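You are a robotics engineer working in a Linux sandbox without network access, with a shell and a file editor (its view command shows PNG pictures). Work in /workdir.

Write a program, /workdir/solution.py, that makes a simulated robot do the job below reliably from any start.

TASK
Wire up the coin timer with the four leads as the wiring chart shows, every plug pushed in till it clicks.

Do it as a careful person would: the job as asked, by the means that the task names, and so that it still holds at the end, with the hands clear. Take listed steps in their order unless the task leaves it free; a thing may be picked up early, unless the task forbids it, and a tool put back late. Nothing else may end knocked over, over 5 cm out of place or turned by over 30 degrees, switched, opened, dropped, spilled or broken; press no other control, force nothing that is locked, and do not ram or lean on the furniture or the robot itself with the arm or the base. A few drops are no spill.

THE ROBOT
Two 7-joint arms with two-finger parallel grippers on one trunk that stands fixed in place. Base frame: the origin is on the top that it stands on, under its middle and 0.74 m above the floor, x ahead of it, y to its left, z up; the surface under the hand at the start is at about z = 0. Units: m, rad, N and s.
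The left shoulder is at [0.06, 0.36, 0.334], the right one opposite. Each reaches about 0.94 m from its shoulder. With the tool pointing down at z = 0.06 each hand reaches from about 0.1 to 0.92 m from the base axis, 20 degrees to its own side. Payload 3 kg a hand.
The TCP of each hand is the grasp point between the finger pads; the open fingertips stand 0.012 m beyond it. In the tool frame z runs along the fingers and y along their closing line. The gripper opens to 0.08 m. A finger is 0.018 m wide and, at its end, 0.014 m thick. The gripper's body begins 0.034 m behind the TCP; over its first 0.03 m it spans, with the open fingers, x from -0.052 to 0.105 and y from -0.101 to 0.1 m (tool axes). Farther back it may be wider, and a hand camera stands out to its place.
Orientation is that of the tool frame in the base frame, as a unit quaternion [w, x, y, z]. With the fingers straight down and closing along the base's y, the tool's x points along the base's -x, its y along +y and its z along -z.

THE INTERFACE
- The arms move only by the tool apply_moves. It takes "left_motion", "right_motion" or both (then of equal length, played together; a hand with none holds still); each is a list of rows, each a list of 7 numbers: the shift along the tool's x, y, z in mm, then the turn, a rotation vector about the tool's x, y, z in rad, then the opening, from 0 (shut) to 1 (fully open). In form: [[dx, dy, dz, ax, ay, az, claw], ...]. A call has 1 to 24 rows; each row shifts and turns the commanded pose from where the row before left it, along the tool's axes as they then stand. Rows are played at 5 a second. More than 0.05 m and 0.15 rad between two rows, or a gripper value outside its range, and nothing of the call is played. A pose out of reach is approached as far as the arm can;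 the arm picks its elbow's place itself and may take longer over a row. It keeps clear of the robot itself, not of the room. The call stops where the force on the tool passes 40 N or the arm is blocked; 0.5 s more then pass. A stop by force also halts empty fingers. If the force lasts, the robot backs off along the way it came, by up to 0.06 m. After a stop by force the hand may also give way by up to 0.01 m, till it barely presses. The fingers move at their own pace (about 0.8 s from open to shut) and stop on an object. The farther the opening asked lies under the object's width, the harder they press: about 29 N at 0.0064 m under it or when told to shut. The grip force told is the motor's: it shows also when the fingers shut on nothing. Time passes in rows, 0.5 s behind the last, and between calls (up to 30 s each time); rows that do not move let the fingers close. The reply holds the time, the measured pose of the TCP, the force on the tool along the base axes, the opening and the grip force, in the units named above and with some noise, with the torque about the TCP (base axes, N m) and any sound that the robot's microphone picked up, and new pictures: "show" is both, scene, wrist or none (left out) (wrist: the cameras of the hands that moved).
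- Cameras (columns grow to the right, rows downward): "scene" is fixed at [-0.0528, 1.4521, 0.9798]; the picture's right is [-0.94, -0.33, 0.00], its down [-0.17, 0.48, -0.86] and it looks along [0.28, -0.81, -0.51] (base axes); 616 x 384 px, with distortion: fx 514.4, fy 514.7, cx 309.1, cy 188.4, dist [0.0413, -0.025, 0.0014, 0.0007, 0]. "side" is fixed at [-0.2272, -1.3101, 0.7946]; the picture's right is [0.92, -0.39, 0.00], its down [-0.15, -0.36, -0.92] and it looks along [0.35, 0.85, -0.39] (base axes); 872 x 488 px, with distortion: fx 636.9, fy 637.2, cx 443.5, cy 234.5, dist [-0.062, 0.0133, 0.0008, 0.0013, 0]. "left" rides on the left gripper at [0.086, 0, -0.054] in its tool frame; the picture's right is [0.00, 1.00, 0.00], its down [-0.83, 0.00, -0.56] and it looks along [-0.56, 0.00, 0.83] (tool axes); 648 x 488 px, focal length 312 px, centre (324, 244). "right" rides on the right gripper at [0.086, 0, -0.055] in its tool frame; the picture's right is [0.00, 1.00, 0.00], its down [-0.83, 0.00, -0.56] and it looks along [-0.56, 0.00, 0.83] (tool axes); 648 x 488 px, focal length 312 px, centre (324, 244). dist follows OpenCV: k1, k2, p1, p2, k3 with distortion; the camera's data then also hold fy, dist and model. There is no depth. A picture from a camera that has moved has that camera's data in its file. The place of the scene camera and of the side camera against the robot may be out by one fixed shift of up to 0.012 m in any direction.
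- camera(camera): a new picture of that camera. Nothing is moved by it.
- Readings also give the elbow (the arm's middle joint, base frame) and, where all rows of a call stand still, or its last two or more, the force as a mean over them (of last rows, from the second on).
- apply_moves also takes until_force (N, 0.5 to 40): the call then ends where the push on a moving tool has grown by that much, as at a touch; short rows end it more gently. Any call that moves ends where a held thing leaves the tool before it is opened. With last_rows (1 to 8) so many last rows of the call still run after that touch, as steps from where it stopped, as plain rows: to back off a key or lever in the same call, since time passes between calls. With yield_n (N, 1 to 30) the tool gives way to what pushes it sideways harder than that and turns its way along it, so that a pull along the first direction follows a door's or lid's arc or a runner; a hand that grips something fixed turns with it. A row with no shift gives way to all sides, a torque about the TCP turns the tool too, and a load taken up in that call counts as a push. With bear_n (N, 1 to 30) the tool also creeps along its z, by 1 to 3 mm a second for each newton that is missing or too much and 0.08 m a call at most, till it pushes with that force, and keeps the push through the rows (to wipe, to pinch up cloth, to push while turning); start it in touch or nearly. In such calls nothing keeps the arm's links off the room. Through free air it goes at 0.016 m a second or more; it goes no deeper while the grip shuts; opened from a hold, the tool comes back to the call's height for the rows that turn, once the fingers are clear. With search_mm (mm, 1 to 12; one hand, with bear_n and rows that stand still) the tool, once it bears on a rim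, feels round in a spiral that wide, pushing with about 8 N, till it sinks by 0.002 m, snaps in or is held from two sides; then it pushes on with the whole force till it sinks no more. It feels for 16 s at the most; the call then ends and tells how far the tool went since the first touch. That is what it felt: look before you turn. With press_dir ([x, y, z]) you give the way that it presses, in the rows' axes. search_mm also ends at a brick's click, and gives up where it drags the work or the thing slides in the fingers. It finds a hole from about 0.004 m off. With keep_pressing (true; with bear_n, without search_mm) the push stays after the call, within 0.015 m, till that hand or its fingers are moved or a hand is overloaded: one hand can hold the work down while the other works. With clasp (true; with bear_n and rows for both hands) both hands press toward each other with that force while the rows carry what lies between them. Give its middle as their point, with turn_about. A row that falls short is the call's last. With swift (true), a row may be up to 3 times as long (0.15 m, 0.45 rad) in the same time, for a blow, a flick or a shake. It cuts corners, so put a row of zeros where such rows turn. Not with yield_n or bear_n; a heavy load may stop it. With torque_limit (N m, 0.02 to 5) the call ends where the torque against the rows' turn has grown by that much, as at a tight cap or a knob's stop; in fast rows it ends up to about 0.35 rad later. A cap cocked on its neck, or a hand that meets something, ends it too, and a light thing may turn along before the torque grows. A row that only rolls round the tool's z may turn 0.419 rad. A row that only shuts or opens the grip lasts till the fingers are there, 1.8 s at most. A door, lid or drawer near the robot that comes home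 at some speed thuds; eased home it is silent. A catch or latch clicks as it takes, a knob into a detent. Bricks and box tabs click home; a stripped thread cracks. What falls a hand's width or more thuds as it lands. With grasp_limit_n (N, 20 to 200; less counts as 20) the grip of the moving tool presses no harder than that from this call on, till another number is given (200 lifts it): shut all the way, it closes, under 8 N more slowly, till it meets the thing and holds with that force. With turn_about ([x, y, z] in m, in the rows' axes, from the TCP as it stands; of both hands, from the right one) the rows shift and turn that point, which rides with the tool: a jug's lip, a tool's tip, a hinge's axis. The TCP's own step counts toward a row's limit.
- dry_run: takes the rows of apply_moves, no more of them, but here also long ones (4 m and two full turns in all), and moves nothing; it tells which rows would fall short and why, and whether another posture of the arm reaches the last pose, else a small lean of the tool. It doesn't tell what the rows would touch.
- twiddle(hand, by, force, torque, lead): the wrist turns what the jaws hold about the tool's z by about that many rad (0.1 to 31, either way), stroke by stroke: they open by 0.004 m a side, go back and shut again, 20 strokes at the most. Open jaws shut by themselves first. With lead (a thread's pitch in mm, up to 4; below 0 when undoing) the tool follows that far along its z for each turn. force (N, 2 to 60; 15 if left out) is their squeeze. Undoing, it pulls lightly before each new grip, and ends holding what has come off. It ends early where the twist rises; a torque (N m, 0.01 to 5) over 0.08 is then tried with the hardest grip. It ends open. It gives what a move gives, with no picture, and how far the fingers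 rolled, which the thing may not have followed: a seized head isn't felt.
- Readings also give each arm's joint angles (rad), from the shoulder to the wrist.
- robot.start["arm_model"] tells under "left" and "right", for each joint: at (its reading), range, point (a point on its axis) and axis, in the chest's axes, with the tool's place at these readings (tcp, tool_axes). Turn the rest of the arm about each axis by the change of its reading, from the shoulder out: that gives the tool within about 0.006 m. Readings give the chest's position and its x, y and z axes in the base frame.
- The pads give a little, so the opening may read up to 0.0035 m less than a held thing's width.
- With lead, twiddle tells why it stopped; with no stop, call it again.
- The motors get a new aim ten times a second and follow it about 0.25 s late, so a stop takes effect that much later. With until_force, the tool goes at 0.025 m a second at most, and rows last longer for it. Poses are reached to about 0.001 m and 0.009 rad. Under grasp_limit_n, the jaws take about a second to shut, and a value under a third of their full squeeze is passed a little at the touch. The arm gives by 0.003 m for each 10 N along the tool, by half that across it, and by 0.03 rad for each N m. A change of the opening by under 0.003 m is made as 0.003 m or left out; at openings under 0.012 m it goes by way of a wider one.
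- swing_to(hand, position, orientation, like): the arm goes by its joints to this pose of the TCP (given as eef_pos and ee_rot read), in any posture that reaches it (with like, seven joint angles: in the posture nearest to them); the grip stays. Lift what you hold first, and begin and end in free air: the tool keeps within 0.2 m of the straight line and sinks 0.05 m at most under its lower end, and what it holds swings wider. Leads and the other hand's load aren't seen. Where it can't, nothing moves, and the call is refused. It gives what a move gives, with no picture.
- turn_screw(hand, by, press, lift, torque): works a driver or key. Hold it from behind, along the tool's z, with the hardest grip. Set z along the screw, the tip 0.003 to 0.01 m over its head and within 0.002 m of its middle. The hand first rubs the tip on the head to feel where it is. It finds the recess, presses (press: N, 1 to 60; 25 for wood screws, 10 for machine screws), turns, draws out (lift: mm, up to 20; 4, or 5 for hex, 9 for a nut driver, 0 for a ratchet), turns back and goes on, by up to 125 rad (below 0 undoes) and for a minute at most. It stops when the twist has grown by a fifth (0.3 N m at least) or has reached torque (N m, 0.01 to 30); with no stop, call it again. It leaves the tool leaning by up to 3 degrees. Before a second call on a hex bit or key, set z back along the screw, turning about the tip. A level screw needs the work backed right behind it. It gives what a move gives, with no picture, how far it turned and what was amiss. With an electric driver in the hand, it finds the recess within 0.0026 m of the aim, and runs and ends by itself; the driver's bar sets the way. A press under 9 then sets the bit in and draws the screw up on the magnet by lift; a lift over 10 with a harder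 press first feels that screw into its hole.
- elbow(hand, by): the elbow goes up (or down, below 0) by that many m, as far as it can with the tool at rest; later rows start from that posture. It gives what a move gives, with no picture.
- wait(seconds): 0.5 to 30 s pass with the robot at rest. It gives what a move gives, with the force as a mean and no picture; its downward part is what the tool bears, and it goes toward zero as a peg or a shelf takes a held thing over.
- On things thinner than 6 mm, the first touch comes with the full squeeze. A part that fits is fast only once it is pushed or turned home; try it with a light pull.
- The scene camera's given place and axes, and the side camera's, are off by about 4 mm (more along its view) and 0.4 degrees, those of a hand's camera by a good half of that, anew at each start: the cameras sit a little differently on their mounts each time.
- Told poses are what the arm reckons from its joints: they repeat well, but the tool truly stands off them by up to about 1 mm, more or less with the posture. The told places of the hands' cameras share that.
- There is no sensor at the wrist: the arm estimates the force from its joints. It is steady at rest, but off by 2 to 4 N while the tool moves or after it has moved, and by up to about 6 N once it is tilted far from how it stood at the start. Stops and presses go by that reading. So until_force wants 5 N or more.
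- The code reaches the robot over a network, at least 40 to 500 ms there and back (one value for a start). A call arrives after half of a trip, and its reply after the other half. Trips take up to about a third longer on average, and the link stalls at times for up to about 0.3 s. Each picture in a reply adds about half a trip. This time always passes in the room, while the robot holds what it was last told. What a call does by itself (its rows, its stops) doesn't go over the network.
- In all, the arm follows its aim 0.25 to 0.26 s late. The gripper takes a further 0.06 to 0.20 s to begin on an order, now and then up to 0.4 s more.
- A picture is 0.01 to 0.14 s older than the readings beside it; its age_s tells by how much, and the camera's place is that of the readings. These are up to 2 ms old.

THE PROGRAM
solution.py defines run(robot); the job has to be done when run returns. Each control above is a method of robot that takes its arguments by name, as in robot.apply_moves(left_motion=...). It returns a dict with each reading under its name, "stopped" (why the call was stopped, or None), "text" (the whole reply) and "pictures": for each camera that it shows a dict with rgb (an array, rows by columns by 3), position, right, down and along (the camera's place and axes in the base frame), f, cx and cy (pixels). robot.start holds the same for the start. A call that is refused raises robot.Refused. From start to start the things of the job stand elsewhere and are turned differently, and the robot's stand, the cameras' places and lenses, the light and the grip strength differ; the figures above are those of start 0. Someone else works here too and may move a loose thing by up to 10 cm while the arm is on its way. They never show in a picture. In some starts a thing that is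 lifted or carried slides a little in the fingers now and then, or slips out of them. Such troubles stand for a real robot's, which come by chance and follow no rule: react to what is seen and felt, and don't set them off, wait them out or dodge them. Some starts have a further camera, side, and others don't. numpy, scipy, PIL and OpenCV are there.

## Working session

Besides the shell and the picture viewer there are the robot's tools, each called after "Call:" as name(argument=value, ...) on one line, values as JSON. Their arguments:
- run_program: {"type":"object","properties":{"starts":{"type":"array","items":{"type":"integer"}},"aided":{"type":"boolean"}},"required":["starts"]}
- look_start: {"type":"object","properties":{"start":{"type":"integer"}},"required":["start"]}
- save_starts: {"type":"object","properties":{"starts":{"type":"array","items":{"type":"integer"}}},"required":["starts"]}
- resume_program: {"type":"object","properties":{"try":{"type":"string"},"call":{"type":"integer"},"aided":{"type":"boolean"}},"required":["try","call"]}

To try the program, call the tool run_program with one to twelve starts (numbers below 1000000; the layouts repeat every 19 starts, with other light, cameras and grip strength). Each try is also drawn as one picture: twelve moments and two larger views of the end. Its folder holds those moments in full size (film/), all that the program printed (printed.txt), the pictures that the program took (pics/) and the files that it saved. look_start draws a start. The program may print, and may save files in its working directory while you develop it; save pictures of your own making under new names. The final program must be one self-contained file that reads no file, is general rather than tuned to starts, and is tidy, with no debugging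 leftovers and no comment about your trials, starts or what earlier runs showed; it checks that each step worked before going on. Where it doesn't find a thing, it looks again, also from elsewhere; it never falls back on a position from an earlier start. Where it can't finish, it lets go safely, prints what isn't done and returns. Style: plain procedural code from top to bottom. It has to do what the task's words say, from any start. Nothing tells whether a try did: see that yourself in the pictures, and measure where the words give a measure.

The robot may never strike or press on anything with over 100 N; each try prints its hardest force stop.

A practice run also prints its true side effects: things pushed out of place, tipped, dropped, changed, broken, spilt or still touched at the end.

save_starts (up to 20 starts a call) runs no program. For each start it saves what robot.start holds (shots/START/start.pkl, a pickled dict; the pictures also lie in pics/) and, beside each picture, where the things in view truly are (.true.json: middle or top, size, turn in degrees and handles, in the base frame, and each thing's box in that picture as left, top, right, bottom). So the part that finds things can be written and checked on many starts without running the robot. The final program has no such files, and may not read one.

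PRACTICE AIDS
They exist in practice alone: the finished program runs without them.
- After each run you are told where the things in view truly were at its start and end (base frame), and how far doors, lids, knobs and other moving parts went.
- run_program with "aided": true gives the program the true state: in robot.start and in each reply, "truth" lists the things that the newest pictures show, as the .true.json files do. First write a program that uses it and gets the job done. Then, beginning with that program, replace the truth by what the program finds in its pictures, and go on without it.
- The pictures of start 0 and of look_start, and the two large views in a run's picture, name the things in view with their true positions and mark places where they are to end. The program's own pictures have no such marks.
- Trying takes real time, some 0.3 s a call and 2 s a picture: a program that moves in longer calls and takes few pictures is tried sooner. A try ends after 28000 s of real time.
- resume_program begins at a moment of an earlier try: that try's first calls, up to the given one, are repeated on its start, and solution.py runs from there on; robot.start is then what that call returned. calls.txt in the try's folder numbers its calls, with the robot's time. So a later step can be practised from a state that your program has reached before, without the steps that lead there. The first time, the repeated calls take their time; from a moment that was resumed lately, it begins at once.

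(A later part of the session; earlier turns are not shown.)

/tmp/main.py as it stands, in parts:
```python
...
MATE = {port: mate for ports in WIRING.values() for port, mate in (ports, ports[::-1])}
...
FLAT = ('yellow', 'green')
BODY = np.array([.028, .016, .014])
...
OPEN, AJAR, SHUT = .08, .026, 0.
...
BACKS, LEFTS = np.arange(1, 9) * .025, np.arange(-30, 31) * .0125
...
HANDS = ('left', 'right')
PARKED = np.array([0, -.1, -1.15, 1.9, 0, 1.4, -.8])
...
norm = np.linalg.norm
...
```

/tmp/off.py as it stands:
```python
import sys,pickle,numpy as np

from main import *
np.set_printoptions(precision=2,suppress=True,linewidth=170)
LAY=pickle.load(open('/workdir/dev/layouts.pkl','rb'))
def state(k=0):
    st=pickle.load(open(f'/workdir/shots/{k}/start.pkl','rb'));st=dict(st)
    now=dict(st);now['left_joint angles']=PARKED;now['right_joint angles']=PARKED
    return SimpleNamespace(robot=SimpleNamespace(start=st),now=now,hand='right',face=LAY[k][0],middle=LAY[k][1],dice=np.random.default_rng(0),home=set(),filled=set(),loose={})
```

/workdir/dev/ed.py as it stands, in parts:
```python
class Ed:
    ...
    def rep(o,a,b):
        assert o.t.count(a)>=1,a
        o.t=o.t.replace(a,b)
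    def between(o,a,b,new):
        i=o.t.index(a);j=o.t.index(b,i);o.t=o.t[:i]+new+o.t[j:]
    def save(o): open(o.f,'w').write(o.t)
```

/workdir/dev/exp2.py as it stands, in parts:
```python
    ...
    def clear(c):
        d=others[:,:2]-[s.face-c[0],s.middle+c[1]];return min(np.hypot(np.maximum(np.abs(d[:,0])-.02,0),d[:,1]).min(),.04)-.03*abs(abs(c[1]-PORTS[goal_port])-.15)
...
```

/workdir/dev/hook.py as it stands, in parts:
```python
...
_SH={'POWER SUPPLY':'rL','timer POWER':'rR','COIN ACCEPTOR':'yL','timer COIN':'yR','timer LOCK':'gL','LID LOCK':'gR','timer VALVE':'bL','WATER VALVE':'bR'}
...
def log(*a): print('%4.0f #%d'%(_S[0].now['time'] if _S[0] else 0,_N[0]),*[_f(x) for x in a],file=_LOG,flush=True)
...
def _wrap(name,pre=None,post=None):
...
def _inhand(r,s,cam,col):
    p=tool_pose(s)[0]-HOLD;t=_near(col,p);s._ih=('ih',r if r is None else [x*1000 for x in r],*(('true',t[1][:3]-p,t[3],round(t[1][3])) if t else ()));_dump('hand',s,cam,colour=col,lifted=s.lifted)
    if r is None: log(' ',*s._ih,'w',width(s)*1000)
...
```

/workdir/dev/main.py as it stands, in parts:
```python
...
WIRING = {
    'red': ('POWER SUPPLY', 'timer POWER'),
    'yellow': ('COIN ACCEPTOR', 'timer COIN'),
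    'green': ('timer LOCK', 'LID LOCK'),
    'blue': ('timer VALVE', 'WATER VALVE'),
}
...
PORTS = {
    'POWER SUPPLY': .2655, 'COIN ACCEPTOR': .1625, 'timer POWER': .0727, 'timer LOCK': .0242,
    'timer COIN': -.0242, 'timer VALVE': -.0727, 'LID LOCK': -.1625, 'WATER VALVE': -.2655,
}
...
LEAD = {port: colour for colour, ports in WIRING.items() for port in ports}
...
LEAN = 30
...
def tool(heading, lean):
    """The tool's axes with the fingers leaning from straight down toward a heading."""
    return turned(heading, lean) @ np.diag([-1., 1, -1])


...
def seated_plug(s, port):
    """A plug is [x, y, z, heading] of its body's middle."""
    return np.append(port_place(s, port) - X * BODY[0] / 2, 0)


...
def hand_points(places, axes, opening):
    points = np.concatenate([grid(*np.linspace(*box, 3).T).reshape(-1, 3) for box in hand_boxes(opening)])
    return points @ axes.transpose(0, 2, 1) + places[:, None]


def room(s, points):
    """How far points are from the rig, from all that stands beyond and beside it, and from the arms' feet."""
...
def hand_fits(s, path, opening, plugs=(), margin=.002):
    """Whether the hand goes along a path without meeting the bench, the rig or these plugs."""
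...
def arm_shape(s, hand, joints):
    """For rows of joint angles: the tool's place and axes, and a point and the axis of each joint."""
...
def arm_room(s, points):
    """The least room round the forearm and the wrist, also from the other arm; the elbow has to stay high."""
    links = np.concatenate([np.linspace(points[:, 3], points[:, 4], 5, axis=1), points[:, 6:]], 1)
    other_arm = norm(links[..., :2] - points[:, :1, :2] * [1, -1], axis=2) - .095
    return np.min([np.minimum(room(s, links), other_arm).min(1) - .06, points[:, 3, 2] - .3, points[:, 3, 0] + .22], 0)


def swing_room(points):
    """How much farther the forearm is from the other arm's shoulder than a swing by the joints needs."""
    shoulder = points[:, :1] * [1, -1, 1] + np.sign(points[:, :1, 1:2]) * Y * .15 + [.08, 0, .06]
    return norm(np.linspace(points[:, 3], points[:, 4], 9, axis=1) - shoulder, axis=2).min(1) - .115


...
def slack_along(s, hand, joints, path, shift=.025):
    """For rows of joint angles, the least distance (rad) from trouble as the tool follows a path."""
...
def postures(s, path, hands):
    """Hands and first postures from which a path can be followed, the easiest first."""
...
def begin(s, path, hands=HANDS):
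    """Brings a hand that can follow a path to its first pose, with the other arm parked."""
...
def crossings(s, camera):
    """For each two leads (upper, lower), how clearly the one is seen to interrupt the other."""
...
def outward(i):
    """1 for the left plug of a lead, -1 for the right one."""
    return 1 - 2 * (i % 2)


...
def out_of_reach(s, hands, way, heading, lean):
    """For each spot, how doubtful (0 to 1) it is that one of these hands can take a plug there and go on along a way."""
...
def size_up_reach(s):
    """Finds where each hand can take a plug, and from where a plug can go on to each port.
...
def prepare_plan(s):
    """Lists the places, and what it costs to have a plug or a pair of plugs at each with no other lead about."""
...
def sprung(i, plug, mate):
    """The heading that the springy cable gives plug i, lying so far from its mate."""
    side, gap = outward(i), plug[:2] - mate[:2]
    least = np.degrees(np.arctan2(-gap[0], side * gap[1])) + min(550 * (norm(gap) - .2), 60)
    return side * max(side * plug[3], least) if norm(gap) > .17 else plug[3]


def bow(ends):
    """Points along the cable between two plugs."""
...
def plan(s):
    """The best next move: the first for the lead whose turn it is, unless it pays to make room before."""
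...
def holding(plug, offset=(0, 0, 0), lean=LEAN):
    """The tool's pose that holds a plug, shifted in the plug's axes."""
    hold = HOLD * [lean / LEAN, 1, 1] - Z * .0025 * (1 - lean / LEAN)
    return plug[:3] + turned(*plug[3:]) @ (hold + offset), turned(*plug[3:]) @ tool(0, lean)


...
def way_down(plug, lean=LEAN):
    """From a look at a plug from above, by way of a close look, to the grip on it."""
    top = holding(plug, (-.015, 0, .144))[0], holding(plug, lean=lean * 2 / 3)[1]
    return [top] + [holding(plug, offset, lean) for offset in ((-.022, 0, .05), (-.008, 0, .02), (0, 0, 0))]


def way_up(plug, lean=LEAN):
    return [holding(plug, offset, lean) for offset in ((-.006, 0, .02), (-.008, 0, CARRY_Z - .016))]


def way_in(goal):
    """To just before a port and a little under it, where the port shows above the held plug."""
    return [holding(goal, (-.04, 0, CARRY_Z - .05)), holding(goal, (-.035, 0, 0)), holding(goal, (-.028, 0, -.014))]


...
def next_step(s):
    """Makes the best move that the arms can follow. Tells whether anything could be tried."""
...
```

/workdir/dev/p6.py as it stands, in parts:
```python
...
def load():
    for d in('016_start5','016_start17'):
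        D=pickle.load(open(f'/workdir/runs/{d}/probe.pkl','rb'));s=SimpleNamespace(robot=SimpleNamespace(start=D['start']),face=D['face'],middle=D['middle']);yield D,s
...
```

```bash
cd /workdir/dev && cat hook.py && cat lb.py p1.py p2.py off.py ed.py rs.py sv2.py
```

```text
# ======== development logging
import time as _t, pickle as _pk
MOST_STEPS=26
_LOG=open('log.txt','w');_G=globals();_S=[None];_T=[None];_N=[0];_RES=None
_SH={'POWER SUPPLY':'rL','timer POWER':'rR','COIN ACCEPTOR':'yL','timer COIN':'yR','timer LOCK':'gL','LID LOCK':'gR','timer VALVE':'bL','WATER VALVE':'bR'}
def _f(v):
    if isinstance(v,np.ndarray):
        if v.shape==(4,): return '[%.0f %.0f %.0f]'%((_S[0].face-v[0])*1000,(v[1]-_S[0].middle)*1000,v[3])
        if v.shape==(3,): return '[%.1f %.1f %.1f]'%tuple(v*1000)
        return str(np.round(v,1).tolist()).replace(' ','')
    if isinstance(v,(float,np.floating)): return '%.3g'%v
    if isinstance(v,(list,tuple)): return '('+' '.join(_f(x) for x in v)+')'
    if isinstance(v,(dict,SimpleNamespace)): return ''
    return _SH.get(str(v),str(v))
def log(*a): print('%4.0f #%d'%(_S[0].now['time'] if _S[0] else 0,_N[0]),*[_f(x) for x in a],file=_LOG,flush=True)
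def _truth(col=None):
    T=_T[0]
    if not T: return []
    T=T['things'] if isinstance(T,dict) else T;o=[]
    for t in T:
        if 'plug' in t['name'] and (col is None or col in t['name']):
            c=t['name'].split()[0];h=t['yaw']+90;g=np.append(np.array(t['centre'])+turned(h)@X*(-.003 if c in FLAT else -.0014),wrap(h))
            o.append((c[0],g,'z%.0f'%(g[2]*1000),t['tilt'],round((t['foot_top_z'][1]-t['foot_top_z'][0])*1000)))
    return o
def _wrap(name,pre=None,post=None):
    f=_G[name]
    def g(*a,**k):
        if a and isinstance(a[0],SimpleNamespace): _S[0]=a[0]
        if pre: pre(*a,**k)
        r=f(*a,**k)
        if post: post(r,*a,**k)
        return r
    _G[name]=g
class _R:
    def __init__(o,r): o.r=r;o.start=r.start;o.Refused=r.Refused
    def __getattr__(o,n):
        def g(**k):
            try: r=getattr(o.r,n)(**k)
            except o.r.Refused as e: log('  !refused',n,str(e)[:100]);raise
            _N[0]+=1
            if n=='camera': _T[0]=r.get('truth');return r
            if n=='dry_run':
                if 'short' in r['text']: log('  !dry',r['text'][25:130].replace('\n',' '))
                return r
            x=' '.join(l for l in r['text'].split('\n') if not l.startswith(('left_','right_','time','chest','stopped','stops so far')) and 'joints allow' not in l)
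            st=(r.get('stopped') or '').replace('stopped in ','').replace('the force on the tool changed by as much as was asked','FORCE').split('; the commanded')[0].replace('the left tool went since the first touch','').replace('the right tool went since the first touch','')
            x=x.replace('the left tool went since the first touch','').replace('the right tool went since the first touch','')
            if (st or x) and not ('snap' in x and 'bear_n' in k and 'search_mm' not in k): log('  !',n[:5],'srch'*('search_mm' in k),st[:100],x[:120],r.get(_S[0].hand+'_force'))
            return r
        return g
def _near(col,p):
    T=_truth(col)
    return min(T,key=lambda t:norm(t[1][:3]-p[:3])) if T else None
def _dump(kind,s,cam,**k):
    c={a:b for a,b in cam.items() if a not in('masks','grey','rgb')};c['png']=cv2.imencode('.png',cam['rgb'][...,::-1])[1]
    _pk.dump(dict(cam=c,pose=tool_pose(s),truth=_T[0],face=s.face,middle=s.middle,grey=s.grey[s.hand],width=width(s),**k),open('%s_%03d.pkl'%(kind,_N[0]),'wb'))
def _presurvey(s,o):
    _pk.dump(dict(s={k:v for k,v in vars(s).items() if k not in('robot','view','now','foreseen','moving','walking','places','barred','dragged','taking','going_on','apart')},start={k:v for k,v in s.robot.start.items() if k in('arm_model','chest axes','chest position')}),open('state_%03d.pkl'%_N[0],'wb'));s._at=_N[0]
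def _survey(r,s,o):
    log('SURVEY@%d'%s._at,'home',len(s.home),*['open:'+_SH[p] for p in s.filled-s.home],*[_SH[p]+_f(v) for p,v in s.loose.items()],'/',*[a[0]+'>'+b[0] for a,b in crossings(s,s.view)],*['MISSING:'+_SH[p] for p in PORTS if p not in s.filled and p not in s.loose])
    _dump('survey',s,s.view,loose=s.loose,filled=s.filled,home=s.home)
    bad=[t for t in _truth() if (t[1][2]<.03 or t[1][0]<s.face-.0165) and (abs(t[3]-90)>4 or t[4]>16 or t[1][2]>.009 or min([norm(t[1][:2]-p[:2])+abs(wrap(t[1][3]-p[3]))/3000 for p in s.loose.values()]+[1])>.008)]
    if bad: log('   odd',*bad)
def _inhand(r,s,cam,col):
    p=tool_pose(s)[0]-HOLD;t=_near(col,p);s._ih=('ih',r if r is None else [x*1000 for x in r],*(('true',t[1][:3]-p,t[3],round(t[1][3])) if t else ()));_dump('hand',s,cam,colour=col,lifted=s.lifted)
    if r is None: log(' ',*s._ih,'w',width(s)*1000)
def _pick(r,s,port,skew,lean,sh):
    t=_near(LEAD[port],s.loose[port])
    log('  pick',port,s.hand[0],'sk%d l%d%s'%(skew,lean,' sh'*(s.lifted>0)),r,'w',width(s)*1000,*(('err',turned(r[3]-skew).T@(r[:3]-turned(r[3])@X*(.008+.00018*abs(skew))+turned(r[3]-skew)@X*.008-t[1][:3]-Z*s.lifted),round(wrap(r[3]-skew-t[1][3]))) if r is not None and t else (t,)))
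def _push(r,s,aim,home):
    log('  push',r,tool_pose(s)[0]-home[0],*s._ih,*s._po,'F',np.array(s.now[s.hand+'_force'])/1000)
    if not r:
        cam=picture(s,4);_dump('fail',s,cam);p=tool_pose(s)[0]-HOLD;t=_near(None,p)
        if t: log('    after',t[1][:3]-p,t[3],round(t[1][3]))
def _plan(r,s):
    log('  plan %.1f'%cost_of(s,r),*['%s<%s'%(list(_SH.values())[i],'rygb'[k//2]) for i in range(8) if layout_now(s)[i]!=i for k in lying_on(s,layout_now(s),s.layers,i)],'|',' '.join(list(_SH.values())[i]+('' if p==i else '(%.0f,%.0f)'%((s.face-s.places[p,0])*1e3,(s.places[p,1]-s.middle)*1e3)) for i,p in r))
_wrap('survey',pre=_presurvey,post=_survey)
_wrap('check_camera',post=lambda r,s:r or log('camera FAILED',s.hand))
_wrap('find_rig',post=lambda r,s:log('rig %.1f %.1f'%(s.face*1000,s.middle*1000),s.camera_shift['left'],s.camera_shift['right']))
_wrap('find_port',post=lambda r,c,p,f:setattr(_S[0],'_po',('port',r[0]-p,r[1])))
_wrap('in_hand',post=_inhand)
_wrap('connect',post=lambda r,s,port:r or log('CONNECT',port,r))
_wrap('shift_by_body',post=lambda r,s,port,spot:log('BODY',port,spot,r))
_wrap('shift_by_cable',post=lambda r,s,port,spot:log('CABLE',port,s.hand[0],spot,r,'w',width(s)*1000))
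_wrap('plan',post=_plan)
_wrap('pull_out',post=lambda r,s,p:log('PULLOUT',p,r))
_wrap('grip_seated',post=lambda r,s,p,w:r or log('SEATED grip failed',p))
_wrap('hangs_between',post=lambda r,c,p,o:r and o>.0255 and log('  hangs',p))
_wrap('lay_down',pre=lambda *a:log('  laydown'))
_wrap('swing',post=lambda r,s,g,p=None:r or log('  swing failed',s.hand,np.array(s.now[s.hand+'_joint angles']),g))
_wrap('pick_up',post=_pick)
_wrap('push',post=_push)
_wrap('move',post=lambda r,s,p,*a,**k:r or s.now['stopped'] or log('  move short',tool_pose(s)[0]-p[-1][0],norm(turn_between(tool_pose(s)[1],p[-1][1]))))
_run=run
def run(robot):
    t=_t.time();R=_R(robot)
    if _RES:
        D=_pk.loads(_RES[1]);R.start={**robot.start,**D['start']};_N[0]=_RES[0]
        def back(s): vars(s).update(D['s']);_S[0]=s
        _G['get_ready']=back;_G['find_rig']=_G['size_up_reach']=lambda s:None
    _run(R);log('END real',_t.time()-t,'cpu',_t.process_time(),open('printed.txt').read() if 0 else '')
import sys,glob,re
# lb.py START [RUN] [from call] [to call]: a brief log
d=sorted(glob.glob('/workdir/runs/%s_start%s'%(sys.argv[2] if len(sys.argv)>2 else '*',sys.argv[1])))[-1];print(d)
a,b=(int(sys.argv[3]) if len(sys.argv)>3 else 0),(int(sys.argv[4]) if len(sys.argv)>4 else 9999)
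last={};out=[];L=open(d+'/log.txt').read().split('\n');odd=set()
for n,l in enumerate(L):
    m=re.match(r'\s*(\d+) #(\d+) +(.*)',l)
    if not m: continue
    c,x=int(m[2]),m[3]
    if x.startswith('SURVEY'):
        P={k:tuple(map(float,v.split())) for k,v in re.findall(r'(\w\w)\[([^]]*)\]',x)}
        ch=[k+'[%d %d %d]'%v for k,v in P.items() if k not in last or max(abs(v[0]-last[k][0]),abs(v[1]-last[k][1]),abs(v[2]-last[k][2]))>12 or (c>=a and not out)]
        last={k:(v if any(z.startswith(k) for z in ch) else last[k]) for k,v in P.items()}
        x='\n@%s h%s '%(x.split()[0][7:],x.split()[2])+' '.join(ch+re.findall(r'(?:open|MISSING):\w+',x))
    elif x.startswith('odd'):
        o=[q for q in re.findall(r'\((\w) \[([^]]*)\] z(\d+) (\d+) (\d+)\)',x) if abs(int(q[3])-90)>9 or int(q[2])>10 or int(q[4])<=16]
        n_=[q for q in o if (q[0],int(q[1].split()[1])//15) not in odd];odd={(q[0],int(q[1].split()[1])//15) for q in o}
        if not n_: continue
        x='ODD '+' '.join('%s[%s]z%s t%s'%q[:4] for q in n_)
    elif x.startswith('plan'): x='P'+x.split()[1]+' '+' '.join(x.split('|')[1].split()[:2])
    elif x.startswith('pick'): x=re.sub(r' w 15[.\d]* err.*','',re.sub(r'\[[^]]*\]','',x,count=1) if 'None' not in x else x.split(' (')[0]).replace('sk0 ','')[5:]
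    elif x.startswith('push True'): x='OK'
    elif x.startswith('!'):
        if 'FORCE  (' in x: x='!F'+x.split('row ')[1].split()[0]
        elif 'srch' in x: x='!srch'
        else: x=x[:70]
    elif x.startswith(('BODY','CABLE')): x=x[0]+re.sub(r' w [\d.]+','',x[x.index(' '):]).replace(' True','')
    if x.startswith('hangs') or x.endswith('None'):
        x='hangs' if x[0]=='h' else x.split(' [')[0]+' No'
        if x in out[-2:]: continue
    if a<=c<=b: out.append(x)
print('; '.join(out))
from off import *
import main as M,time,sys,cv2
SH=['rL','rR','yL','yR','gL','gR','bL','bR']
def fm(s,moves): return ' '.join(SH[i]+('' if p==i else '(%.0f,%.0f)'%((s.face-s.places[p,0])*1e3,(s.places[p,1]-s.middle)*1e3)) for i,p in moves)
import os
def tables(s):
    f='/tmp/reach_%d_%d.pkl'%(s.face*100+.5,s.middle*100+.5)
    if not os.path.exists(f): size_up_reach(s);pickle.dump((s.take_costs,s.port_costs),open(f,'wb'))
    s.take_costs,s.port_costs=pickle.load(open(f,'rb'))
def synth(k):
    s=state(k);o={}
    for c,p in LAY[k][2]:o.setdefault(c,[]).append(p)
    s.cables={}
    for c,ports in WIRING.items():
        s.loose.update(zip(ports,o[c]));s.cables[c]=np.c_[bow(np.array(o[c])),np.zeros(36)]
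    s.layers=((0,4),(6,4),(2,4),(6,0),(2,0),(2,6))
    s.moves=();s.setbacks=dict.fromkeys(PORTS,0);tables(s);prepare_plan(s);return s
def detail(s,mv):
    now=layout_now(s);under=s.layers
    o=[];lay=now
    for m in mv:
        a=awkward(s,lay,m[0]);l=hooking(s,lay,under,m[0])[m[1]]+hooking(s,lay,under,m[0]^1)[s.dragged[m[1],lay[m[0]^1]]];pc=placing_costs(s,lay,m[0])[m[1]]-1
        after,layers=after_move(s,lay,under,*m)
        o.append(fm(s,[m])+('a%.1f'%a if a>.15 else '')+('l%.1f'%l if l else '')+('p%.1f'%pc if pc>.65 else '')+('t%.1f'%tk if (tk:=s.taking[m[0],lay[m[0]]]+(m[0]==m[1])*s.going_on[m[0],lay[m[0]]])>.3 else '')+('>'+fm(s,[(m[0]^1,after[m[0]^1])])[2:] if after[m[0]^1]!=lay[m[0]^1] else ''));lay,under=after,layers
    return ' '.join(o)
if __name__=='__main__':
    M.BEAM=int(sys.argv[1])
    for k in (map(int,sys.argv[2:]) if sys.argv[2:] else range(19)):
        s=synth(k);t=time.time();mv=plan(s);now=layout_now(s)
        print('%2d n%d h%.1f c%.1f %.0fs'%(k,len(mv),sum(s.walking[k][now[k:k+2]] for k in range(0,8,2)),cost_of(s,mv),time.time()-t),detail(s,mv),flush=True)
# whole job on a stand-in robot with an ideal cable
from p1 import *
class Fake:
    class Refused(Exception): pass
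    def __init__(o,s): o.s=s;o.start=s.robot.start
    def put(o,hand,j):
        n=dict(o.s.now);P,R,_,_=arm_shape(o.s,hand,np.array([j]));n[hand+'_joint angles']=list(j);n[hand+'_eef_pos']=P[0];n[hand+'_ee_rot']=np.roll(Rotation.from_matrix(R[0]).as_quat(),1);n['stopped']=None;return n
    def swing_to(o,hand,position,orientation,like): o.hops+=1;return o.put(hand,like)
    def dry_run(o,**k): return {'text':''}
    hops=0
O=[];LAST=[None]
def pk(s,port,skew,lean,sh): O[-1]+=':'+s.hand[0]+('%+d'%skew if skew else '')+('' if lean in(10,30) else 'l%d'%lean);return None
M.pick_up=pk;M.shift_by_cable=lambda *a:None
c0,s0=M.connect,M.shift
def put(s,i,p,n):
    d=s.dragged[n,layout_now(s)[i^1]]
    if d!=layout_now(s)[i^1]: s.loose[list(LEAD)[i^1]]=s.places[d].copy();O[-1]+='>'
    port=list(LEAD)[i];m=MATE[port]
    if p is None: s.filled.add(port);s.home.add(port);del s.loose[port];p=seated_plug(s,port)
    else: s.loose[port]=p
    q=s.loose.get(m,seated_plug(s,m))
    if m in s.loose: q[3]=sprung(i^1,q,p)
    if port in s.loose: p[3]=sprung(i,p,q)
    c=LEAD[port];s.cables[c]=np.c_[bow(np.array([p,q] if i%2==0 else [q,p])),np.zeros(36)]
def con(s,port):
    i=list(LEAD).index(port);O.append(SH[i]);r=c0(s,port)
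    if r is None: O[-1]+='NO';return None
    put(s,i,None,i);return True
def sh(s,i,place):
    O.append(fm(s,[(i,place)]));r=s0(s,i,place)
    if r is None: O[-1]+='NO';return None
    put(s,i,s.places[place].copy(),place);return True
def cg(s,i,p):
    r=g0(s,i,p)
    if not r: O.append('x'+fm(s,[(i,p)]))
    return r
M.connect,M.shift=con,sh
for k in map(int,sys.argv[1:]):
    s=synth(k);s.robot=Fake(s);O.clear();t=time.time();n=0
    for h in('left','right'): s.now=s.robot.put(h,PARKED)
    while len(s.home)<8 and n<30:
        begin(s,[(np.array([s.face-.09,s.middle+.03,.36]),tool(0,-34))],[s.hand]);n+=1
        if not next_step(s): O.append('STUCK');break
    print(k,'n%d'%n,*O,'hops',s.robot.hops,'%.0fs'%(time.time()-t),flush=True)
import sys,pickle,numpy as np
sys.path.insert(0,'/workdir/dev')
from main import *
np.set_printoptions(precision=2,suppress=True,linewidth=170)
LAY=pickle.load(open('/workdir/dev/layouts.pkl','rb'))
def state(k=0):
    st=pickle.load(open(f'/workdir/shots/{k}/start.pkl','rb'));st=dict(st)
    now=dict(st);now['left_joint angles']=PARKED;now['right_joint angles']=PARKED
    return SimpleNamespace(robot=SimpleNamespace(start=st),now=now,hand='right',face=LAY[k][0],middle=LAY[k][1],dice=np.random.default_rng(0),home=set(),filled=set(),loose={})
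class Ed:
    def __init__(o,f): o.f=f;o.t=open(f).read()
    def rep(o,a,b):
        assert o.t.count(a)>=1,a
        o.t=o.t.replace(a,b)
    def between(o,a,b,new):
        i=o.t.index(a);j=o.t.index(b,i);o.t=o.t[:i]+new+o.t[j:]
    def save(o): open(o.f,'w').write(o.t)
import sys,glob
# rs.py RUN START CALL [steps]: solution.py that goes on from a saved state
d=glob.glob('/workdir/runs/%s_start%s'%(sys.argv[1],sys.argv[2]))[0];n=int(sys.argv[3])
t=open('/workdir/dev/main.py').read()+open('/workdir/dev/hook.py').read()+'\n_RES=(%d,%r)\n'%(n,open(d+'/state_%03d.pkl'%n,'rb').read())
if len(sys.argv)>4: t+='MOST_STEPS=%s\n'%sys.argv[4]
open('/workdir/solution.py','w').write(t)
import glob,cv2,numpy as np,sys
from sv import *
# sv2.py RUN START[:first[:count]] ...: top views, only those that differ
ims=[]
for a in sys.argv[2:]:
    k,first,count=(list(map(int,a.split(':')))+[0,99][len(a.split(':'))-1:])
    fs=sorted(glob.glob('/workdir/runs/%s_start%d/survey_*.pkl'%(sys.argv[1],k)));last=None;row=[]
    for f in fs[first:first+count]:
        D=loadpk(f);c=D['cam'];kk=.0024
        key=np.array([[*D['loose'][p][:2]] if p in D['loose'] else [0,0] for p in PORTS])
        if last is not None and np.abs(key-last).max()<.006: continue
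        last=key
        P=grid(np.arange(D['face']+.02,D['face']-.36,-kk),D['middle']+np.arange(.37,-.37,-kk),[.005])[:,:,0]
        im=sample(c,c['rgb'],P)[...,::-1].copy();cv2.putText(im,'%d:%s'%(k,f[-7:-4]),(3,152),0,.45,(255,255,255),1);row.append(im)
    ims+=row
while len(ims)%5: ims.append(ims[0]*0)
cv2.imwrite('s.png',np.vstack([np.hstack(ims[r:r+5]) for r in range(0,len(ims),5)]))
```

```bash
cd /workdir/dev && cp main.py main_v6.py && python - <<'E'
from ed import Ed
e=Ed('hook.py')
e.rep("('robot','view','now','foreseen','moving','walking','places','barred','dragged','taking','going_on','apart')","('robot','view','now','foreseen','places','barred','taking','going_on','strain','landings','off_bench','laying','gripping','rough','spots')")
e.rep("*[a[0]+'>'+b[0] for a,b in crossings(s,s.view)]","'stack',''.join(c[0] for c in s.stack),*['%s>%s:%.0f'%(a[0],b[0],v) for (a,b),v in crossings(s,s.view).items() if v>1]")
e.rep("def _inhand(r,s,cam,col):\n","def _inhand(r,s,cam,port):\n    col=LEAD[port]\n")
e.between("def _plan(r,s):","_wrap('survey'","""def _pl(s,p): return '%s(%.0f,%.0f)'%('~'*bool(s.rough[p]),(s.face-s.places[p,0])*1e3,(s.places[p,1]-s.middle)*1e3)
def _plan(r,s):
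    i,p,m=r[1];log('  plan %.1f |'%r[0],list(_SH.values())[i]+('' if p==i else _pl(s,p))+(_pl(s,m) if s.rough[m] else ''))
import sys as _sys
_LINE={}
def _lines(name):
    f=_G[name]
    def prof(fr,ev,arg):
        if ev=='return' and fr.f_code is f.__code__: _LINE[name]=fr.f_lineno-f.__code__.co_firstlineno
    def g(*a,**k):
        _sys.setprofile(prof)
        try: return f(*a,**k)
        finally: _sys.setprofile(None)
    _G[name]=g
_lines('pick_up')
""")
e.rep("if r is not None and t else (t,)))","if r is not None and t else ('line',_LINE.get('pick_up'),t)))")
e.between("_wrap('shift_by_body'","_wrap('plan'","_wrap('shift',post=lambda r,s,port,spot,l:log('STEP' if l is None else 'LIFT',port,spot,'' if l is None else l,r))\n")
e.rep("_wrap('find_port'","_wrap('size_up_reach',post=lambda r,s:log('rolls',*[_SH[p]+'%d'%g[5] for p,g in s.goals.items() if g[5]]))\n_wrap('find_port'")
e.save()
E
cat > p1.py <<'E'
from off import *
import main as M,time,sys,cv2,os
SH=['rL','rR','yL','yR','gL','gR','bL','bR']
def pl(s,p): return '%s(%.0f,%.0f)'%('~'*bool(s.rough[p]),(s.face-s.places[p,0])*1e3,(s.places[p,1]-s.middle)*1e3)
def fm(s,mv):
    i,p,m=mv;return SH[i]+('' if p==i else pl(s,p))+(pl(s,m) if s.rough[m] else '')
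def tables(s):
    f='/tmp/reach6_%d_%d.pkl'%(s.face*100+.5,s.middle*100+.5)
    if not os.path.exists(f): size_up_reach(s);pickle.dump((s.hand_doubts,s.port_doubts,s.goals),open(f,'wb'))
    s.hand_doubts,s.port_doubts,s.goals=pickle.load(open(f,'rb'))
def synth(k,stack=('green','red','blue','yellow')):
    s=state(k);o={}
    for c,p in LAY[k][2]:o.setdefault(c,[]).append(p)
    s.cables={}
    for c,ports in WIRING.items():
        s.loose.update(zip(ports,o[c]));s.cables[c]=np.c_[bow(np.array(o[c])),np.zeros(48)]
    vars(s).update(clicked=False,lifted=0,lean=LEAN,stack=stack,landed=set(),on_edge=set(),setbacks=dict.fromkeys(PORTS,0),unfit=dict.fromkeys(PORTS,0),moved=dict.fromkeys(WIRING,0))
    tables(s);prepare_plan(s);return s
if __name__=='__main__':
    for k in (map(int,sys.argv[1:]) if sys.argv[1:] else range(19)):
        t=time.time();s=synth(k);t1=time.time();c,mv=plan(s)
        print('%2d %.0fs %.1fs c%.1f'%(k,t1-t,time.time()-t1,c),fm(s,mv),[g[5] for g in s.goals.values()],flush=True)
E
export OMP_NUM_THREADS=1; (timeout 500 python p1.py 0 5 8 > /tmp/a.txt 2>&1 & timeout 500 python p1.py 10 17 > /tmp/b.txt 2>&1; wait); cat /tmp/a.txt /tmp/b.txt
```

```text
 0 10s 2.0s c14.7 bR [np.float64(0.0), np.float64(0.0), np.float64(0.0), np.float64(0.0), np.float64(0.0), np.float64(0.0), np.float64(0.0), np.float64(0.0)]
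 5 10s 1.6s c16.3 bR(100,-175)~(100,0) [np.float64(20.0), np.float64(0.0), np.float64(0.0), np.float64(0.0), np.float64(0.0), np.float64(0.0), np.float64(0.0), np.float64(0.0)]
 8 10s 0.6s c19.1 yR(250,-62)~(250,112) [np.float64(0.0), np.float64(0.0), np.float64(0.0), np.float64(0.0), np.float64(0.0), np.float64(0.0), np.float64(0.0), np.float64(0.0)]
10 10s 2.0s c14.7 gR(50,212) [np.float64(35.0), np.float64(0.0), np.float64(0.0), np.float64(0.0), np.float64(0.0), np.float64(0.0), np.float64(0.0), np.float64(0.0)]
17 8s 1.3s c21.7 yL(250,-188) [np.float64(0.0), np.float64(20.0), np.float64(0.0), np.float64(0.0), np.float64(0.0), np.float64(0.0), np.float64(0.0), np.float64(0.0)]
```

```bash
cd /workdir/dev && cat > q4.py <<'E'
from p1 import *
for k in map(int,sys.argv[1:]):
    s=synth(k);print('layout',k,round(s.face,3),round(s.middle,3))
    for i,port in enumerate(LEAD):
        row=[]
        for roll in ([0] if LEAD[port] in FLAT else [0,20,35,-20]):
            goal=np.append(seated_plug(s,port),[0,roll])
            row.append('%d:'%roll+'/'.join('%.2f'%(1-out_of_reach(s,[h],way_in(goal)+[holding(goal)],20*outward(i),LEAN).mean()) for h in HANDS))
        print(' ',SH[i],*row,flush=True)
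E
export OMP_NUM_THREADS=1; (timeout 500 python q4.py 0 5 8 > /tmp/a.txt 2>&1 & timeout 500 python q4.py 10 17 > /tmp/b.txt 2>&1; wait); cat /tmp/a.txt /tmp/b.txt; cat q1.py q2.py q3.py
```

```text
layout 0 0.44 0.09
  rL 0:0.22/0.44 20:0.23/0.44 35:0.25/0.43 -20:0.12/0.00
  rR 0:0.35/0.43 20:0.41/0.49 35:0.30/0.08 -20:0.24/0.43
  yL 0:0.20/0.44
  yR 0:0.35/0.51
  gL 0:0.47/0.44
  gR 0:0.37/0.50
  bL 0:0.48/0.56 20:0.27/0.09 35:0.28/0.04 -20:0.19/0.45
  bR 0:0.29/0.09 20:0.29/0.07 35:0.00/0.00 -20:0.37/0.50
layout 5 0.44 0.14
  rL 0:0.17/0.00 20:0.18/0.44 35:0.22/0.42 -20:0.09/0.00
  rR 0:0.24/0.43 20:0.34/0.43 35:0.30/0.41 -20:0.35/0.43
  yL 0:0.19/0.44
  yR 0:0.32/0.43
  gL 0:0.18/0.44
  gR 0:0.29/0.43
  bL 0:0.45/0.51 20:0.21/0.49 35:0.21/0.05 -20:0.20/0.44
  bR 0:0.22/0.03 20:0.25/0.03 35:0.00/0.00 -20:0.28/0.43
layout 8 0.44 0.19
  rL 0:0.21/0.00 20:0.21/0.00 35:0.22/0.00 -20:0.10/0.00
  rR 0:0.14/0.41 20:0.29/0.40 35:0.27/0.38 -20:0.32/0.40
  yL 0:0.21/0.38
  yR 0:0.23/0.39
  gL 0:0.17/0.37
  gR 0:0.25/0.39
  bL 0:0.37/0.38 20:0.35/0.41 35:0.15/0.04 -20:0.22/0.36
  bR 0:0.18/0.00 20:0.15/0.00 35:0.00/0.00 -20:0.18/0.40
layout 10 0.44 0.04
  rL 0:0.20/0.42 20:0.22/0.38 35:0.38/0.51 -20:0.13/0.39
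  rR 0:0.44/0.43 20:0.45/0.53 35:0.38/0.13 -20:0.07/0.43
  yL 0:0.19/0.40
  yR 0:0.39/0.57
  gL 0:0.53/0.49
  gR 0:0.33/0.46
  bL 0:0.51/0.51 20:0.31/0.13 35:0.30/0.06 -20:0.22/0.42
  bR 0:0.36/0.13 20:0.37/0.13 35:0.00/0.00 -20:0.42/0.51
layout 17 0.39 0.04
  rL 0:0.00/0.27 20:0.15/0.26 35:0.05/0.30 -20:0.00/0.25
  rR 0:0.21/0.25 20:0.26/0.38 35:0.26/0.01 -20:0.10/0.28
  yL 0:0.14/0.26
  yR 0:0.32/0.38
  gL 0:0.35/0.37
  gR 0:0.20/0.13
  bL 0:0.32/0.34 20:0.19/0.07 35:0.19/0.03 -20:0.16/0.26
  bR 0:0.22/0.07 20:0.26/0.00 35:0.00/0.00 -20:0.32/0.11
from off import *
def rolled(pose,goal,roll):
    R=Rotation.from_euler('x',roll,degrees=True).as_matrix();return goal[:3]+R@(pose[0]-goal[:3]),R@pose[1]
def best(s,path,hand):
    seeds=s.dice.uniform([-1.5,-1,-2,1,-2.8,-.5,-3.6],[2.8,1.5,2.5,3,2.8,2,2],(300,7))
    first,sl=reach(s,hand,seeds,path[0],25);first=first[(sl>.16)&(swing_room(arm_shape(s,hand,first)[2])>0)&(first[:,3]<2.87)]
    if not len(first): return 0,None
    v=slack_along(s,hand,first,path);return max(v.max(),0),first[v.argmax()]
if __name__=='__main__':
  for k in (0,5,8,10,17):
    s=state(k)
    for port in ('POWER SUPPLY','COIN ACCEPTOR','LID LOCK','WATER VALVE'):
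        g=seated_plug(s,port);o=[]
        for hand in HANDS:
            o.append(hand[0]+':')
            for roll in ((-40,-30,-20,-10,0,10,20,30,40) if port[0] in 'PW' else (0,)):
                path=[rolled(p,g,roll) for p in way_in(g)[:2]+[holding(g)]]
                o.append('%.2f'%best(s,path,hand)[0]+('' if hand_fits(s,path,BODY[1]) else '*'))
        print(k,port[:5],*o)
from q1 import *
def H(s,back,y,z,heading=0,lean=30): return np.array([s.face-back,s.middle+y,z]),tool(heading,lean)
for k in (0,8,17):
  s=state(k)
  for name,p0,m0,spot,port in (('g',(60,185,10),300,-.163,'timer LOCK'),('y',(80,-210,6),-330,.163,'timer COIN'),('yb',(190,-190,10),-300,.163,'timer COIN'),('r',(55,-75,-8),45,.2,'timer POWER'),('b',(64,-19,10),-137,-.2,'timer VALVE'),('park',(60,185,10),300,-.25,None)):
    o=[]
    for hand in HANDS:
      for hl in (30,60,90):
        plug=np.array([s.face-p0[0]/1e3,s.middle+p0[1]/1e3,.007,p0[2]]);dx=.07*np.cos(np.radians(hl-30));dz=(hl-30)*.0006
        my=np.clip(m0/1e3,-.25,.2)
        path=way_down(plug)+way_up(plug)+[H(s,.13-dx,my,.46+dz,0,hl),H(s,.07-dx,spot,.46+dz,0,hl),H(s,.07-dx,spot,.41+dz,0,hl),H(s,.2-dx,spot,.32+dz,0,hl)]
        if port: g=seated_plug(s,port);path+=[H(s,.14,PORTS[port],.17)]+way_in(g)+[holding(g)]
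        else: path+=[H(s,.14,spot+.15,.17),H(s,.08,spot+.15,.02)]
        v,j=best(s,path,hand);o.append('%s%d %.2f'%(hand[0],hl,v))
    print(k,name,*o,flush=True)
from q1 import *
for k in (5,8):
  s=state(k);g=seated_plug(s,'POWER SUPPLY')
  for back,y in ((.06,.05),(.06,.12),(.06,.2),(.1,.05),(.1,.15)):
    plug=np.array([s.face-back,s.middle+y,.007,15]);o=[]
    for hand,roll in (('left',-40),('left',-25),('left',0),('left',25),('right',15),('right',25),('right',35)):
        v,j=best(s,way_down(plug)+way_up(plug)+[rolled(p,g,roll) for p in way_in(g)[:2]+[holding(g)]],hand);o.append('%s%d %.2f%s'%(hand[0],roll,v,'' if j is None or v<.1 else '(j5 %.1f)'%j[4]))
    print('PS',k,back,y,*o,flush=True)
```

```bash
cd /workdir/dev && cat > p2.py <<'E'
# whole job on a stand-in robot with an ideal cable
from p1 import *
class Fake:
    class Refused(Exception): pass
    def __init__(o,s): o.s=s;o.start=s.robot.start
    def put(o,hand,j):
        n=dict(o.s.now);P,R,_,_=arm_shape(o.s,hand,np.array([j]));n[hand+'_joint angles']=list(j);n[hand+'_eef_pos']=P[0];n[hand+'_ee_rot']=np.roll(Rotation.from_matrix(R[0]).as_quat(),1);n['stopped']=None;return n
    def swing_to(o,hand,position,orientation,like): o.hops+=1;return o.put(hand,like)
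    def dry_run(o,**k): return {'text':''}
    hops=0
O=[];LAST=[None]
def pk(s,port,skew,lean,sh): O[-1]+=':'+s.hand[0]+('%+d'%skew if skew else '')+('' if lean in(10,30) else 'l%d'%lean);return None
M.pick_up=pk
m0=M.make_move
def put(s,i,p):
    port=list(LEAD)[i];m=MATE[port]
    if p is None: s.filled.add(port);s.home.add(port);del s.loose[port];p=seated_plug(s,port)
    else: s.loose[port]=p
    q=s.loose.get(m,seated_plug(s,m))
    if m in s.loose:
        d=norm(q[:2]-p[:2])
        if d>.33: q[:2]=p[:2]+(q[:2]-p[:2])*.33/d;O[-1]+='drag%.0f'%((d-.33)*1000)
        q[3]=sprung(i^1,q,p)
    if port in s.loose: p[3]=sprung(i,p,q)
    c=LEAD[port];s.cables[c]=np.c_[bow(np.array([p,q] if i%2==0 else [q,p])),np.zeros(48)]
def mm(s,i,place,mate):
    O.append(fm(s,(i,place,mate)));port=list(LEAD)[i]
    if port in s.filled: O[-1]+='PULL';s.filled.discard(port);s.home.discard(port);put(s,i,s.places[place].copy());return True
    r=m0(s,i,place,mate)
    if r is None: O[-1]='x'+O[-1];return None
    if s.rough[mate]: s.loose[MATE[port]]=s.places[mate]+NOISE*np.array([s.dice.normal(0,.02),s.dice.normal(0,.015),0,s.dice.normal(0,15)])
    put(s,i,None if place==i else s.places[place].copy());return True
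M.make_move=mm
NOISE=int(os.environ.get('NOISE',0))
sw0=M.swing
def sw(s,g,p=None):
    r=sw0(s,g,p)
    if not r: O.append('!sw'+s.hand[0])
    return r
M.swing=sw
if __name__=='__main__':
  for k in map(int,sys.argv[1:]):
    st=list(permutations(WIRING));s=synth(k,st[(k*7+NOISE*5)%24]);s.robot=Fake(s);O.clear();O.append(''.join(c[0] for c in s.stack));t=time.time();n=0
    for h in('left','right'): s.now=s.robot.put(h,PARKED)
    while len(s.home)<8 and n<24:
        begin(s,[(np.array([s.face-.09,s.middle+.03,.36]),tool(0,-34))],[s.hand]);n+=1
        if not next_step(s): O.append('STUCK');break
    print(k,'n%d'%n,*O,'hops',s.robot.hops,'%.0fs'%(time.time()-t),flush=True)
E
export OMP_NUM_THREADS=1; (timeout 550 python p2.py 0 5 8 > /tmp/a.txt 2>&1 & timeout 550 python p2.py 10 17 3 > /tmp/b.txt 2>&1; wait); cat /tmp/a.txt /tmp/b.txt
```

```text
0 n11 rygb bR:l bL:l rL(100,150)~(100,25):r rR:r gR(50,-112)~(100,12):r rL:r gL:r gR:r yL(50,138)~(100,-38):r yR:r yL:r hops 53 10s
5 n14 ybgr rL(225,-13)~(225,-188):r+12 bR(100,-162)~(100,13):r bL:r bR:l yR(100,-50)~(100,75):l-24 yL:r yR:r xgR(100,-125)~(100,50) xgR(150,-62)~(100,62) xgR(50,-112)~(100,62) xgR(100,-50)~(100,75) xgR(50,-225)~(100,-50) xgR(125,-175)~(100,-50) xgR(200,-100)~(200,25) gR(100,112):r gR(100,-125)~(100,50):r gL:r gR:r rL(75,213)~(100,88):r rR:r rL:r hops 62 28s
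8 n15 ygrb bL(250,-62)~(250,-238):r rL(50,150):r rR:r xrL rL(50,150):r rL !swl !swl !swl !swl !swl x!swl rL(50,150):r rL !swl:l+12 xgR(100,-138)~(100,-13) yL(75,125)~(100,-50):r yR:r+12 yL:r xgR(100,-213)~(100,-88) xgR(175,-162)~(175,-38) gL(100,-88)~(100,-213):l-12 gR:l gL:l bL(100,-50)~(100,-225):r bR:r bL:r hops 89 24s
10 n24 bgry gR(50,212):r xrL rL(100,150):r rR:r xrL rL(100,150):r xrL rL(100,150):r xrL rL(100,150):r xrL rL(100,150):r xrL rL(100,150):r xrL rL(100,150):r xrL rL(100,150):r xrL rL(100,150):r xrL rL(100,150):r xrL xrL rL(100,150):r xrL xrL rL(100,150):r xrL xrL rL(100,150):r xrL xrL rL(100,150):r xrL xrL rL(100,150):r xrL xrL rL(100,150):r xrL xrL rL(100,150):r xrL xrL rL(100,150):r xrL xrL rL(100,150):r xrL xrL rL(100,150):r xrL xrL rL(100,150):r xrL xrL rL(100,150):r hops 58 77s
17 n18 bgyr xgR(75,212)~(100,338) rR(100,162)~(100,288):r rR(100,162)~(100,288):r rR(100,162)~(100,288):r rR(100,162)~(100,288):r yL(250,-188):l rR(100,162)~(100,288):r bR !swl:l bL:l gR(50,-113)~(100,62):r gL:r gR:r rR(100,-25)~(100,150):r rR:r rL:r yL(50,-12)~(100,-138):l yL(100,138)~(100,-38):r yR:r yL:r hops 111 23s
3 n11 bygr yR(225,-188)~(225,-62):l rL:r rR:r bR:r bL:r gL(100,0)~(100,-175):r gR:r-12 gL:r yR(50,-12)~(100,162):l yL:r yR:r hops 69 13s
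```

```bash
cd /workdir/dev && cat > q5.py <<'E'
from p1 import *
def show(d):
    D=d.reshape(len(BACKS),-1)
    for r in (0,2,4,6,8): print('   %3d '%(BACKS[r]*1000),''.join(' .:*#'[int(min(4,(1-v)*5))] for v in D[r,::-1]))
for k in map(int,sys.argv[1:]):
    s=synth(k);print('layout',k,round(s.face,3),round(s.middle,3))
    print('       ',''.join('|' if abs(round(y*1000))%100==0 else ' ' for y in LEFTS[::-1]))
    port='POWER SUPPLY'
    for h,roll in (('left',0),('left',20),('right',0),('right',20)):
        goal=np.append(seated_plug(s,port),[0,roll]);print(h,roll,[hand_fits(s,way_in(np.append(goal[:5],r))+[holding(np.append(goal[:5],r))],BODY[1]) for r in (10,15,20,25,30,35)])
        d=out_of_reach(s,[h],way_in(goal)+[holding(goal)],20,LEAN)
        if d.min()<.9: show(d)
    for h in (0,1): print('take',h);show(s.hand_doubts[h])
E
export OMP_NUM_THREADS=1; (timeout 500 python q5.py 8 > /tmp/a.txt 2>&1 & timeout 500 python q5.py 17 > /tmp/b.txt 2>&1; wait); cat /tmp/a.txt /tmp/b.txt
```

```text
layout 8 0.44 0.19
            |       |       |       |       |       |       |  
left 0 [True, True, True, True, True, False]
    50  ####*.    .*######################*.                   
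   100  #*.             .*####*. .*##########*.                
   150                              .*#######*.                
   200                                                         
   250                                                         
left 20 [True, True, True, True, True, False]
    50            .*######################*.                   
   100                  .*####*...*##########*.                
   150                        .*#############*.                
   200                                                         
   250                                                         
right 0 [True, True, True, True, True, False]
right 20 [True, True, True, True, True, False]
take 0
    50      .*#*.             .*#########################*.    
   100                              .*###################*.    
   150                                 .*################*.    
   200                                    .*#############*.    
   250                                                         
take 1
    50               .*##################################*.    
   100            .*#####################################*.    
   150            .*#####################################*.    
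   200                        .*######################*.       
   250                           .*##########*.                
layout 17 0.39 0.04
            |       |       |       |       |       |       |  
left 0 [True, True, True, True, True, False]
left 20 [True, True, True, True, True, False]
    50         .*################*.                            
   100               .*#######*.                               
   150               .*#######*.                               
   200                  .*#*.                                  
   250                                                         
right 0 [True, True, True, True, True, False]
    50  ##################################*.                   
   100            .*###################*.                      
   150               .*##########*.                            
   200               .*####*.                                  
   250                                                         
right 20 [True, True, True, True, True, False]
    50  ##################################*.                   
   100            .*###################*.                      
   150               .*##########*.                            
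   200               .*####*.                                  
   250                                                         
take 0
    50                     .*############################*.    
   100                           .*######################*.    
   150                           .*######################*.    
   200                                       .*#######*.       
   250                                          .*####*.       
take 1
    50  ###########################################*.          
   100  #####################################*.                
   150            .*#########################*.                
   200               .*##########*.                            
   250                  .*####*.                               
```

```bash
cd /workdir/dev && cat > q6.py <<'E'
from p2 import *
k=8;s=synth(k);s.robot=Fake(s)
for h in('left','right'): s.now=s.robot.put(h,PARKED)
s.hand='left'
print(np.array(s.robot.start['arm_model']['left']['range']).T)
for back,y in ((.05,.15),(.05,.05),(.06,.1),(.075,.05),(.1,0)):
  for roll in (0,20):
    goal=np.append(seated_plug(s,'POWER SUPPLY'),[0,roll])
    plug=np.array([s.face-back,s.middle+y,.007,20]);path=way_down(plug)+way_up(plug)+way_in(goal)+[holding(goal)]
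    P=postures(s,path,['left']);print(back,y,roll,len(P))
    for _,goalj in P[:4]:
        now=PARKED
        places, axes, points, _ = arm_shape(s, s.hand, np.linspace(now, goalj, 50))
        outline = hand_points(places, axes, OPEN)
        cl=np.array([room(s, outline).min(1), outline[..., 2].min(1) - .1, arm_room(s, points) + .03, swing_room(points) + .025])
        ok=sum(sw0(s,goalj) and not setattr(s,'now',s.robot.put('left',PARKED)) for _ in range(3))
        print('    ',goalj,'slack %.2f'%slack_along(s,'left',goalj[None],path)[0],cl.min(1),cl.argmin(1),cl[:,-1],ok)
E
OMP_NUM_THREADS=1 python q6.py
```

```text
[[-2.86 -1.73 -2.86  0.1  -2.86 -0.58 -3.65]
 [ 2.86  1.73  2.86  3.04  2.86  3.12  2.08]]
0.05 0.15 0 0
0.05 0.15 20 1
     [-0.58 -0.15  0.92  2.69  2.77 -0.29 -2.1 ] slack 0.15 [-0.07  0.05 -0.02  0.41] [33 49 34 49] [0.05 0.05 0.09 0.41] 2
0.05 0.05 0 0
0.05 0.05 20 2
     [ 1.84  0.08 -1.11  2.59  2.53 -0.42 -1.5 ] slack 0.14 [-0.11  0.05 -0.05  0.29] [32 49 34 49] [0.05 0.05 0.09 0.29] 1
     [-1.14 -0.16  1.81  2.56  2.75 -0.39 -1.76] slack 0.11 [-0.08  0.05 -0.02  0.31] [36 49 37 49] [0.05 0.05 0.09 0.31] 0
0.06 0.1 0 0
0.06 0.1 20 1
     [-0.64 -0.15  1.2   2.67  2.72 -0.34 -1.84] slack 0.15 [-0.08  0.05 -0.02  0.35] [35 49 35 49] [0.06 0.05 0.09 0.35] 1
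0.075 0.05 0 0
0.075 0.05 20 1
     [-0.77 -0.14  1.52  2.64  2.69 -0.39 -1.62] slack 0.11 [-0.08  0.05 -0.02  0.29] [34 49 35 49] [0.07 0.05 0.1  0.29] 2
0.1 0 0 0
0.1 0 20 2
     [ 2.06  0.1  -1.09  2.61  2.56 -0.48 -1.29] slack 0.12 [-0.11  0.05 -0.05  0.22] [32 48 33 49] [0.09 0.05 0.13 0.22] 2
     [-1.07 -0.1   2.04  2.6   2.57 -0.47 -1.3 ] slack 0.12 [-0.08  0.05 -0.03  0.22] [34 49 35 49] [0.09 0.05 0.13 0.22] 1
```

```bash
cd /workdir/dev && python - <<'E'
import json
T=json.load(open('/workdir/shots/8/pics/000_scene.true.json')) if __import__('os').path.exists('/workdir/shots/8/pics/000_scene.true.json') else None
import glob;print(glob.glob('/workdir/shots/8/*')+glob.glob('/workdir/shots/8/*/*'))
T=T['things'] if isinstance(T,dict) else T
for t in T or []:
    if 'plug' not in t['name']: print({k:v for k,v in t.items() if k!='box'})
E
```

```text
['/workdir/shots/8/start.pkl', '/workdir/shots/8/pics', '/workdir/shots/8/pics/000_scene.png', '/workdir/shots/8/pics/000_left.json', '/workdir/shots/8/pics/000_left.png', '/workdir/shots/8/pics/000_side.true.json', '/workdir/shots/8/pics/000_scene.json', '/workdir/shots/8/pics/000_scene.true.json', '/workdir/shots/8/pics/000_right.true.json', '/workdir/shots/8/pics/000_right.png', '/workdir/shots/8/pics/000_left.true.json', '/workdir/shots/8/pics/000_side.json', '/workdir/shots/8/pics/000_right.json', '/workdir/shots/8/pics/000_side.png']
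{'name': 'green lead', 'centre': [0.279, 0.432, 0.003], 'corners': [[0.371, 0.378, 0.007], [0.362, 0.498, 0.007], [0.224, 0.464, 0.002], [0.23, 0.393, 0.002]], 'top_z': 0.007}
{'name': 'red lead', 'centre': [0.283, 0.183, 0.004], 'corners': [[0.371, 0.224, 0.007], [0.244, 0.24, 0.002], [0.223, 0.164, 0.002], [0.366, 0.104, 0.007]], 'top_z': 0.007}
{'name': 'blue lead', 'centre': [0.281, 0.07, 0.003], 'corners': [[0.373, 0.017, 0.007], [0.363, 0.137, 0.007], [0.226, 0.101, 0.002], [0.23, 0.029, 0.002]], 'top_z': 0.007}
{'name': 'yellow lead', 'centre': [0.187, 0.046, 0.003], 'corners': [[0.278, -0.01, 0.007], [0.271, 0.111, 0.008], [0.143, 0.094, 0.002], [0.139, 0.002, 0.002]], 'top_z': 0.008}
{'name': 'wiring chart', 'centre': [0.637, 0.134, 0.163], 'size': [0.42, 0.178, 0.325], 'yaw': -92.0, 'tilt': 0, 'foot_top_z': [0.0, 0.325]}
```

Call:
look_start(start=8)

```text
time: 0.0
left_eef_pos: [0.4486, 0.4651, 0.3074]
left_ee_rot: [-0.001, 0.001, 1.0, 0.0]
left_force: [0.0, 0.0, 0.0]
left_moment: [0.0, 0.0, 0.0]
left_width: 0.08
left_finger_force: 0.0
left_joint angles: [-0.283, -0.412, 0.017, 2.566, 0.009, 0.991, -0.272]
left_elbow: [0.0109, 0.3442, 0.6571]
right_eef_pos: [0.4762, 0.0919, 0.3878]
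right_ee_rot: [0.0, 0.0, 1.0, 0.0]
right_force: [0.0, 0.0, 0.0]
right_moment: [0.0, 0.0, 0.0]
right_width: 0.08
right_finger_force: 0.0
right_joint angles: [0.744, 0.173, 0.091, 1.703, -0.016, 1.265, 0.836]
right_elbow: [0.154, -0.2629, 0.6311]
chest position: [-0.0001, 0.0001, 0.334]
chest axes: [[1.0, -0.0002, 0.0], [0.0002, 1.0, 0.0], [0.0, 0.0, 1.0]]
pictures: runs/021_start8/pics/000_scene.png, runs/021_start8/pics/000_right.png, runs/021_start8/pics/000_left.png, runs/021_start8/pics/000_side.png
```

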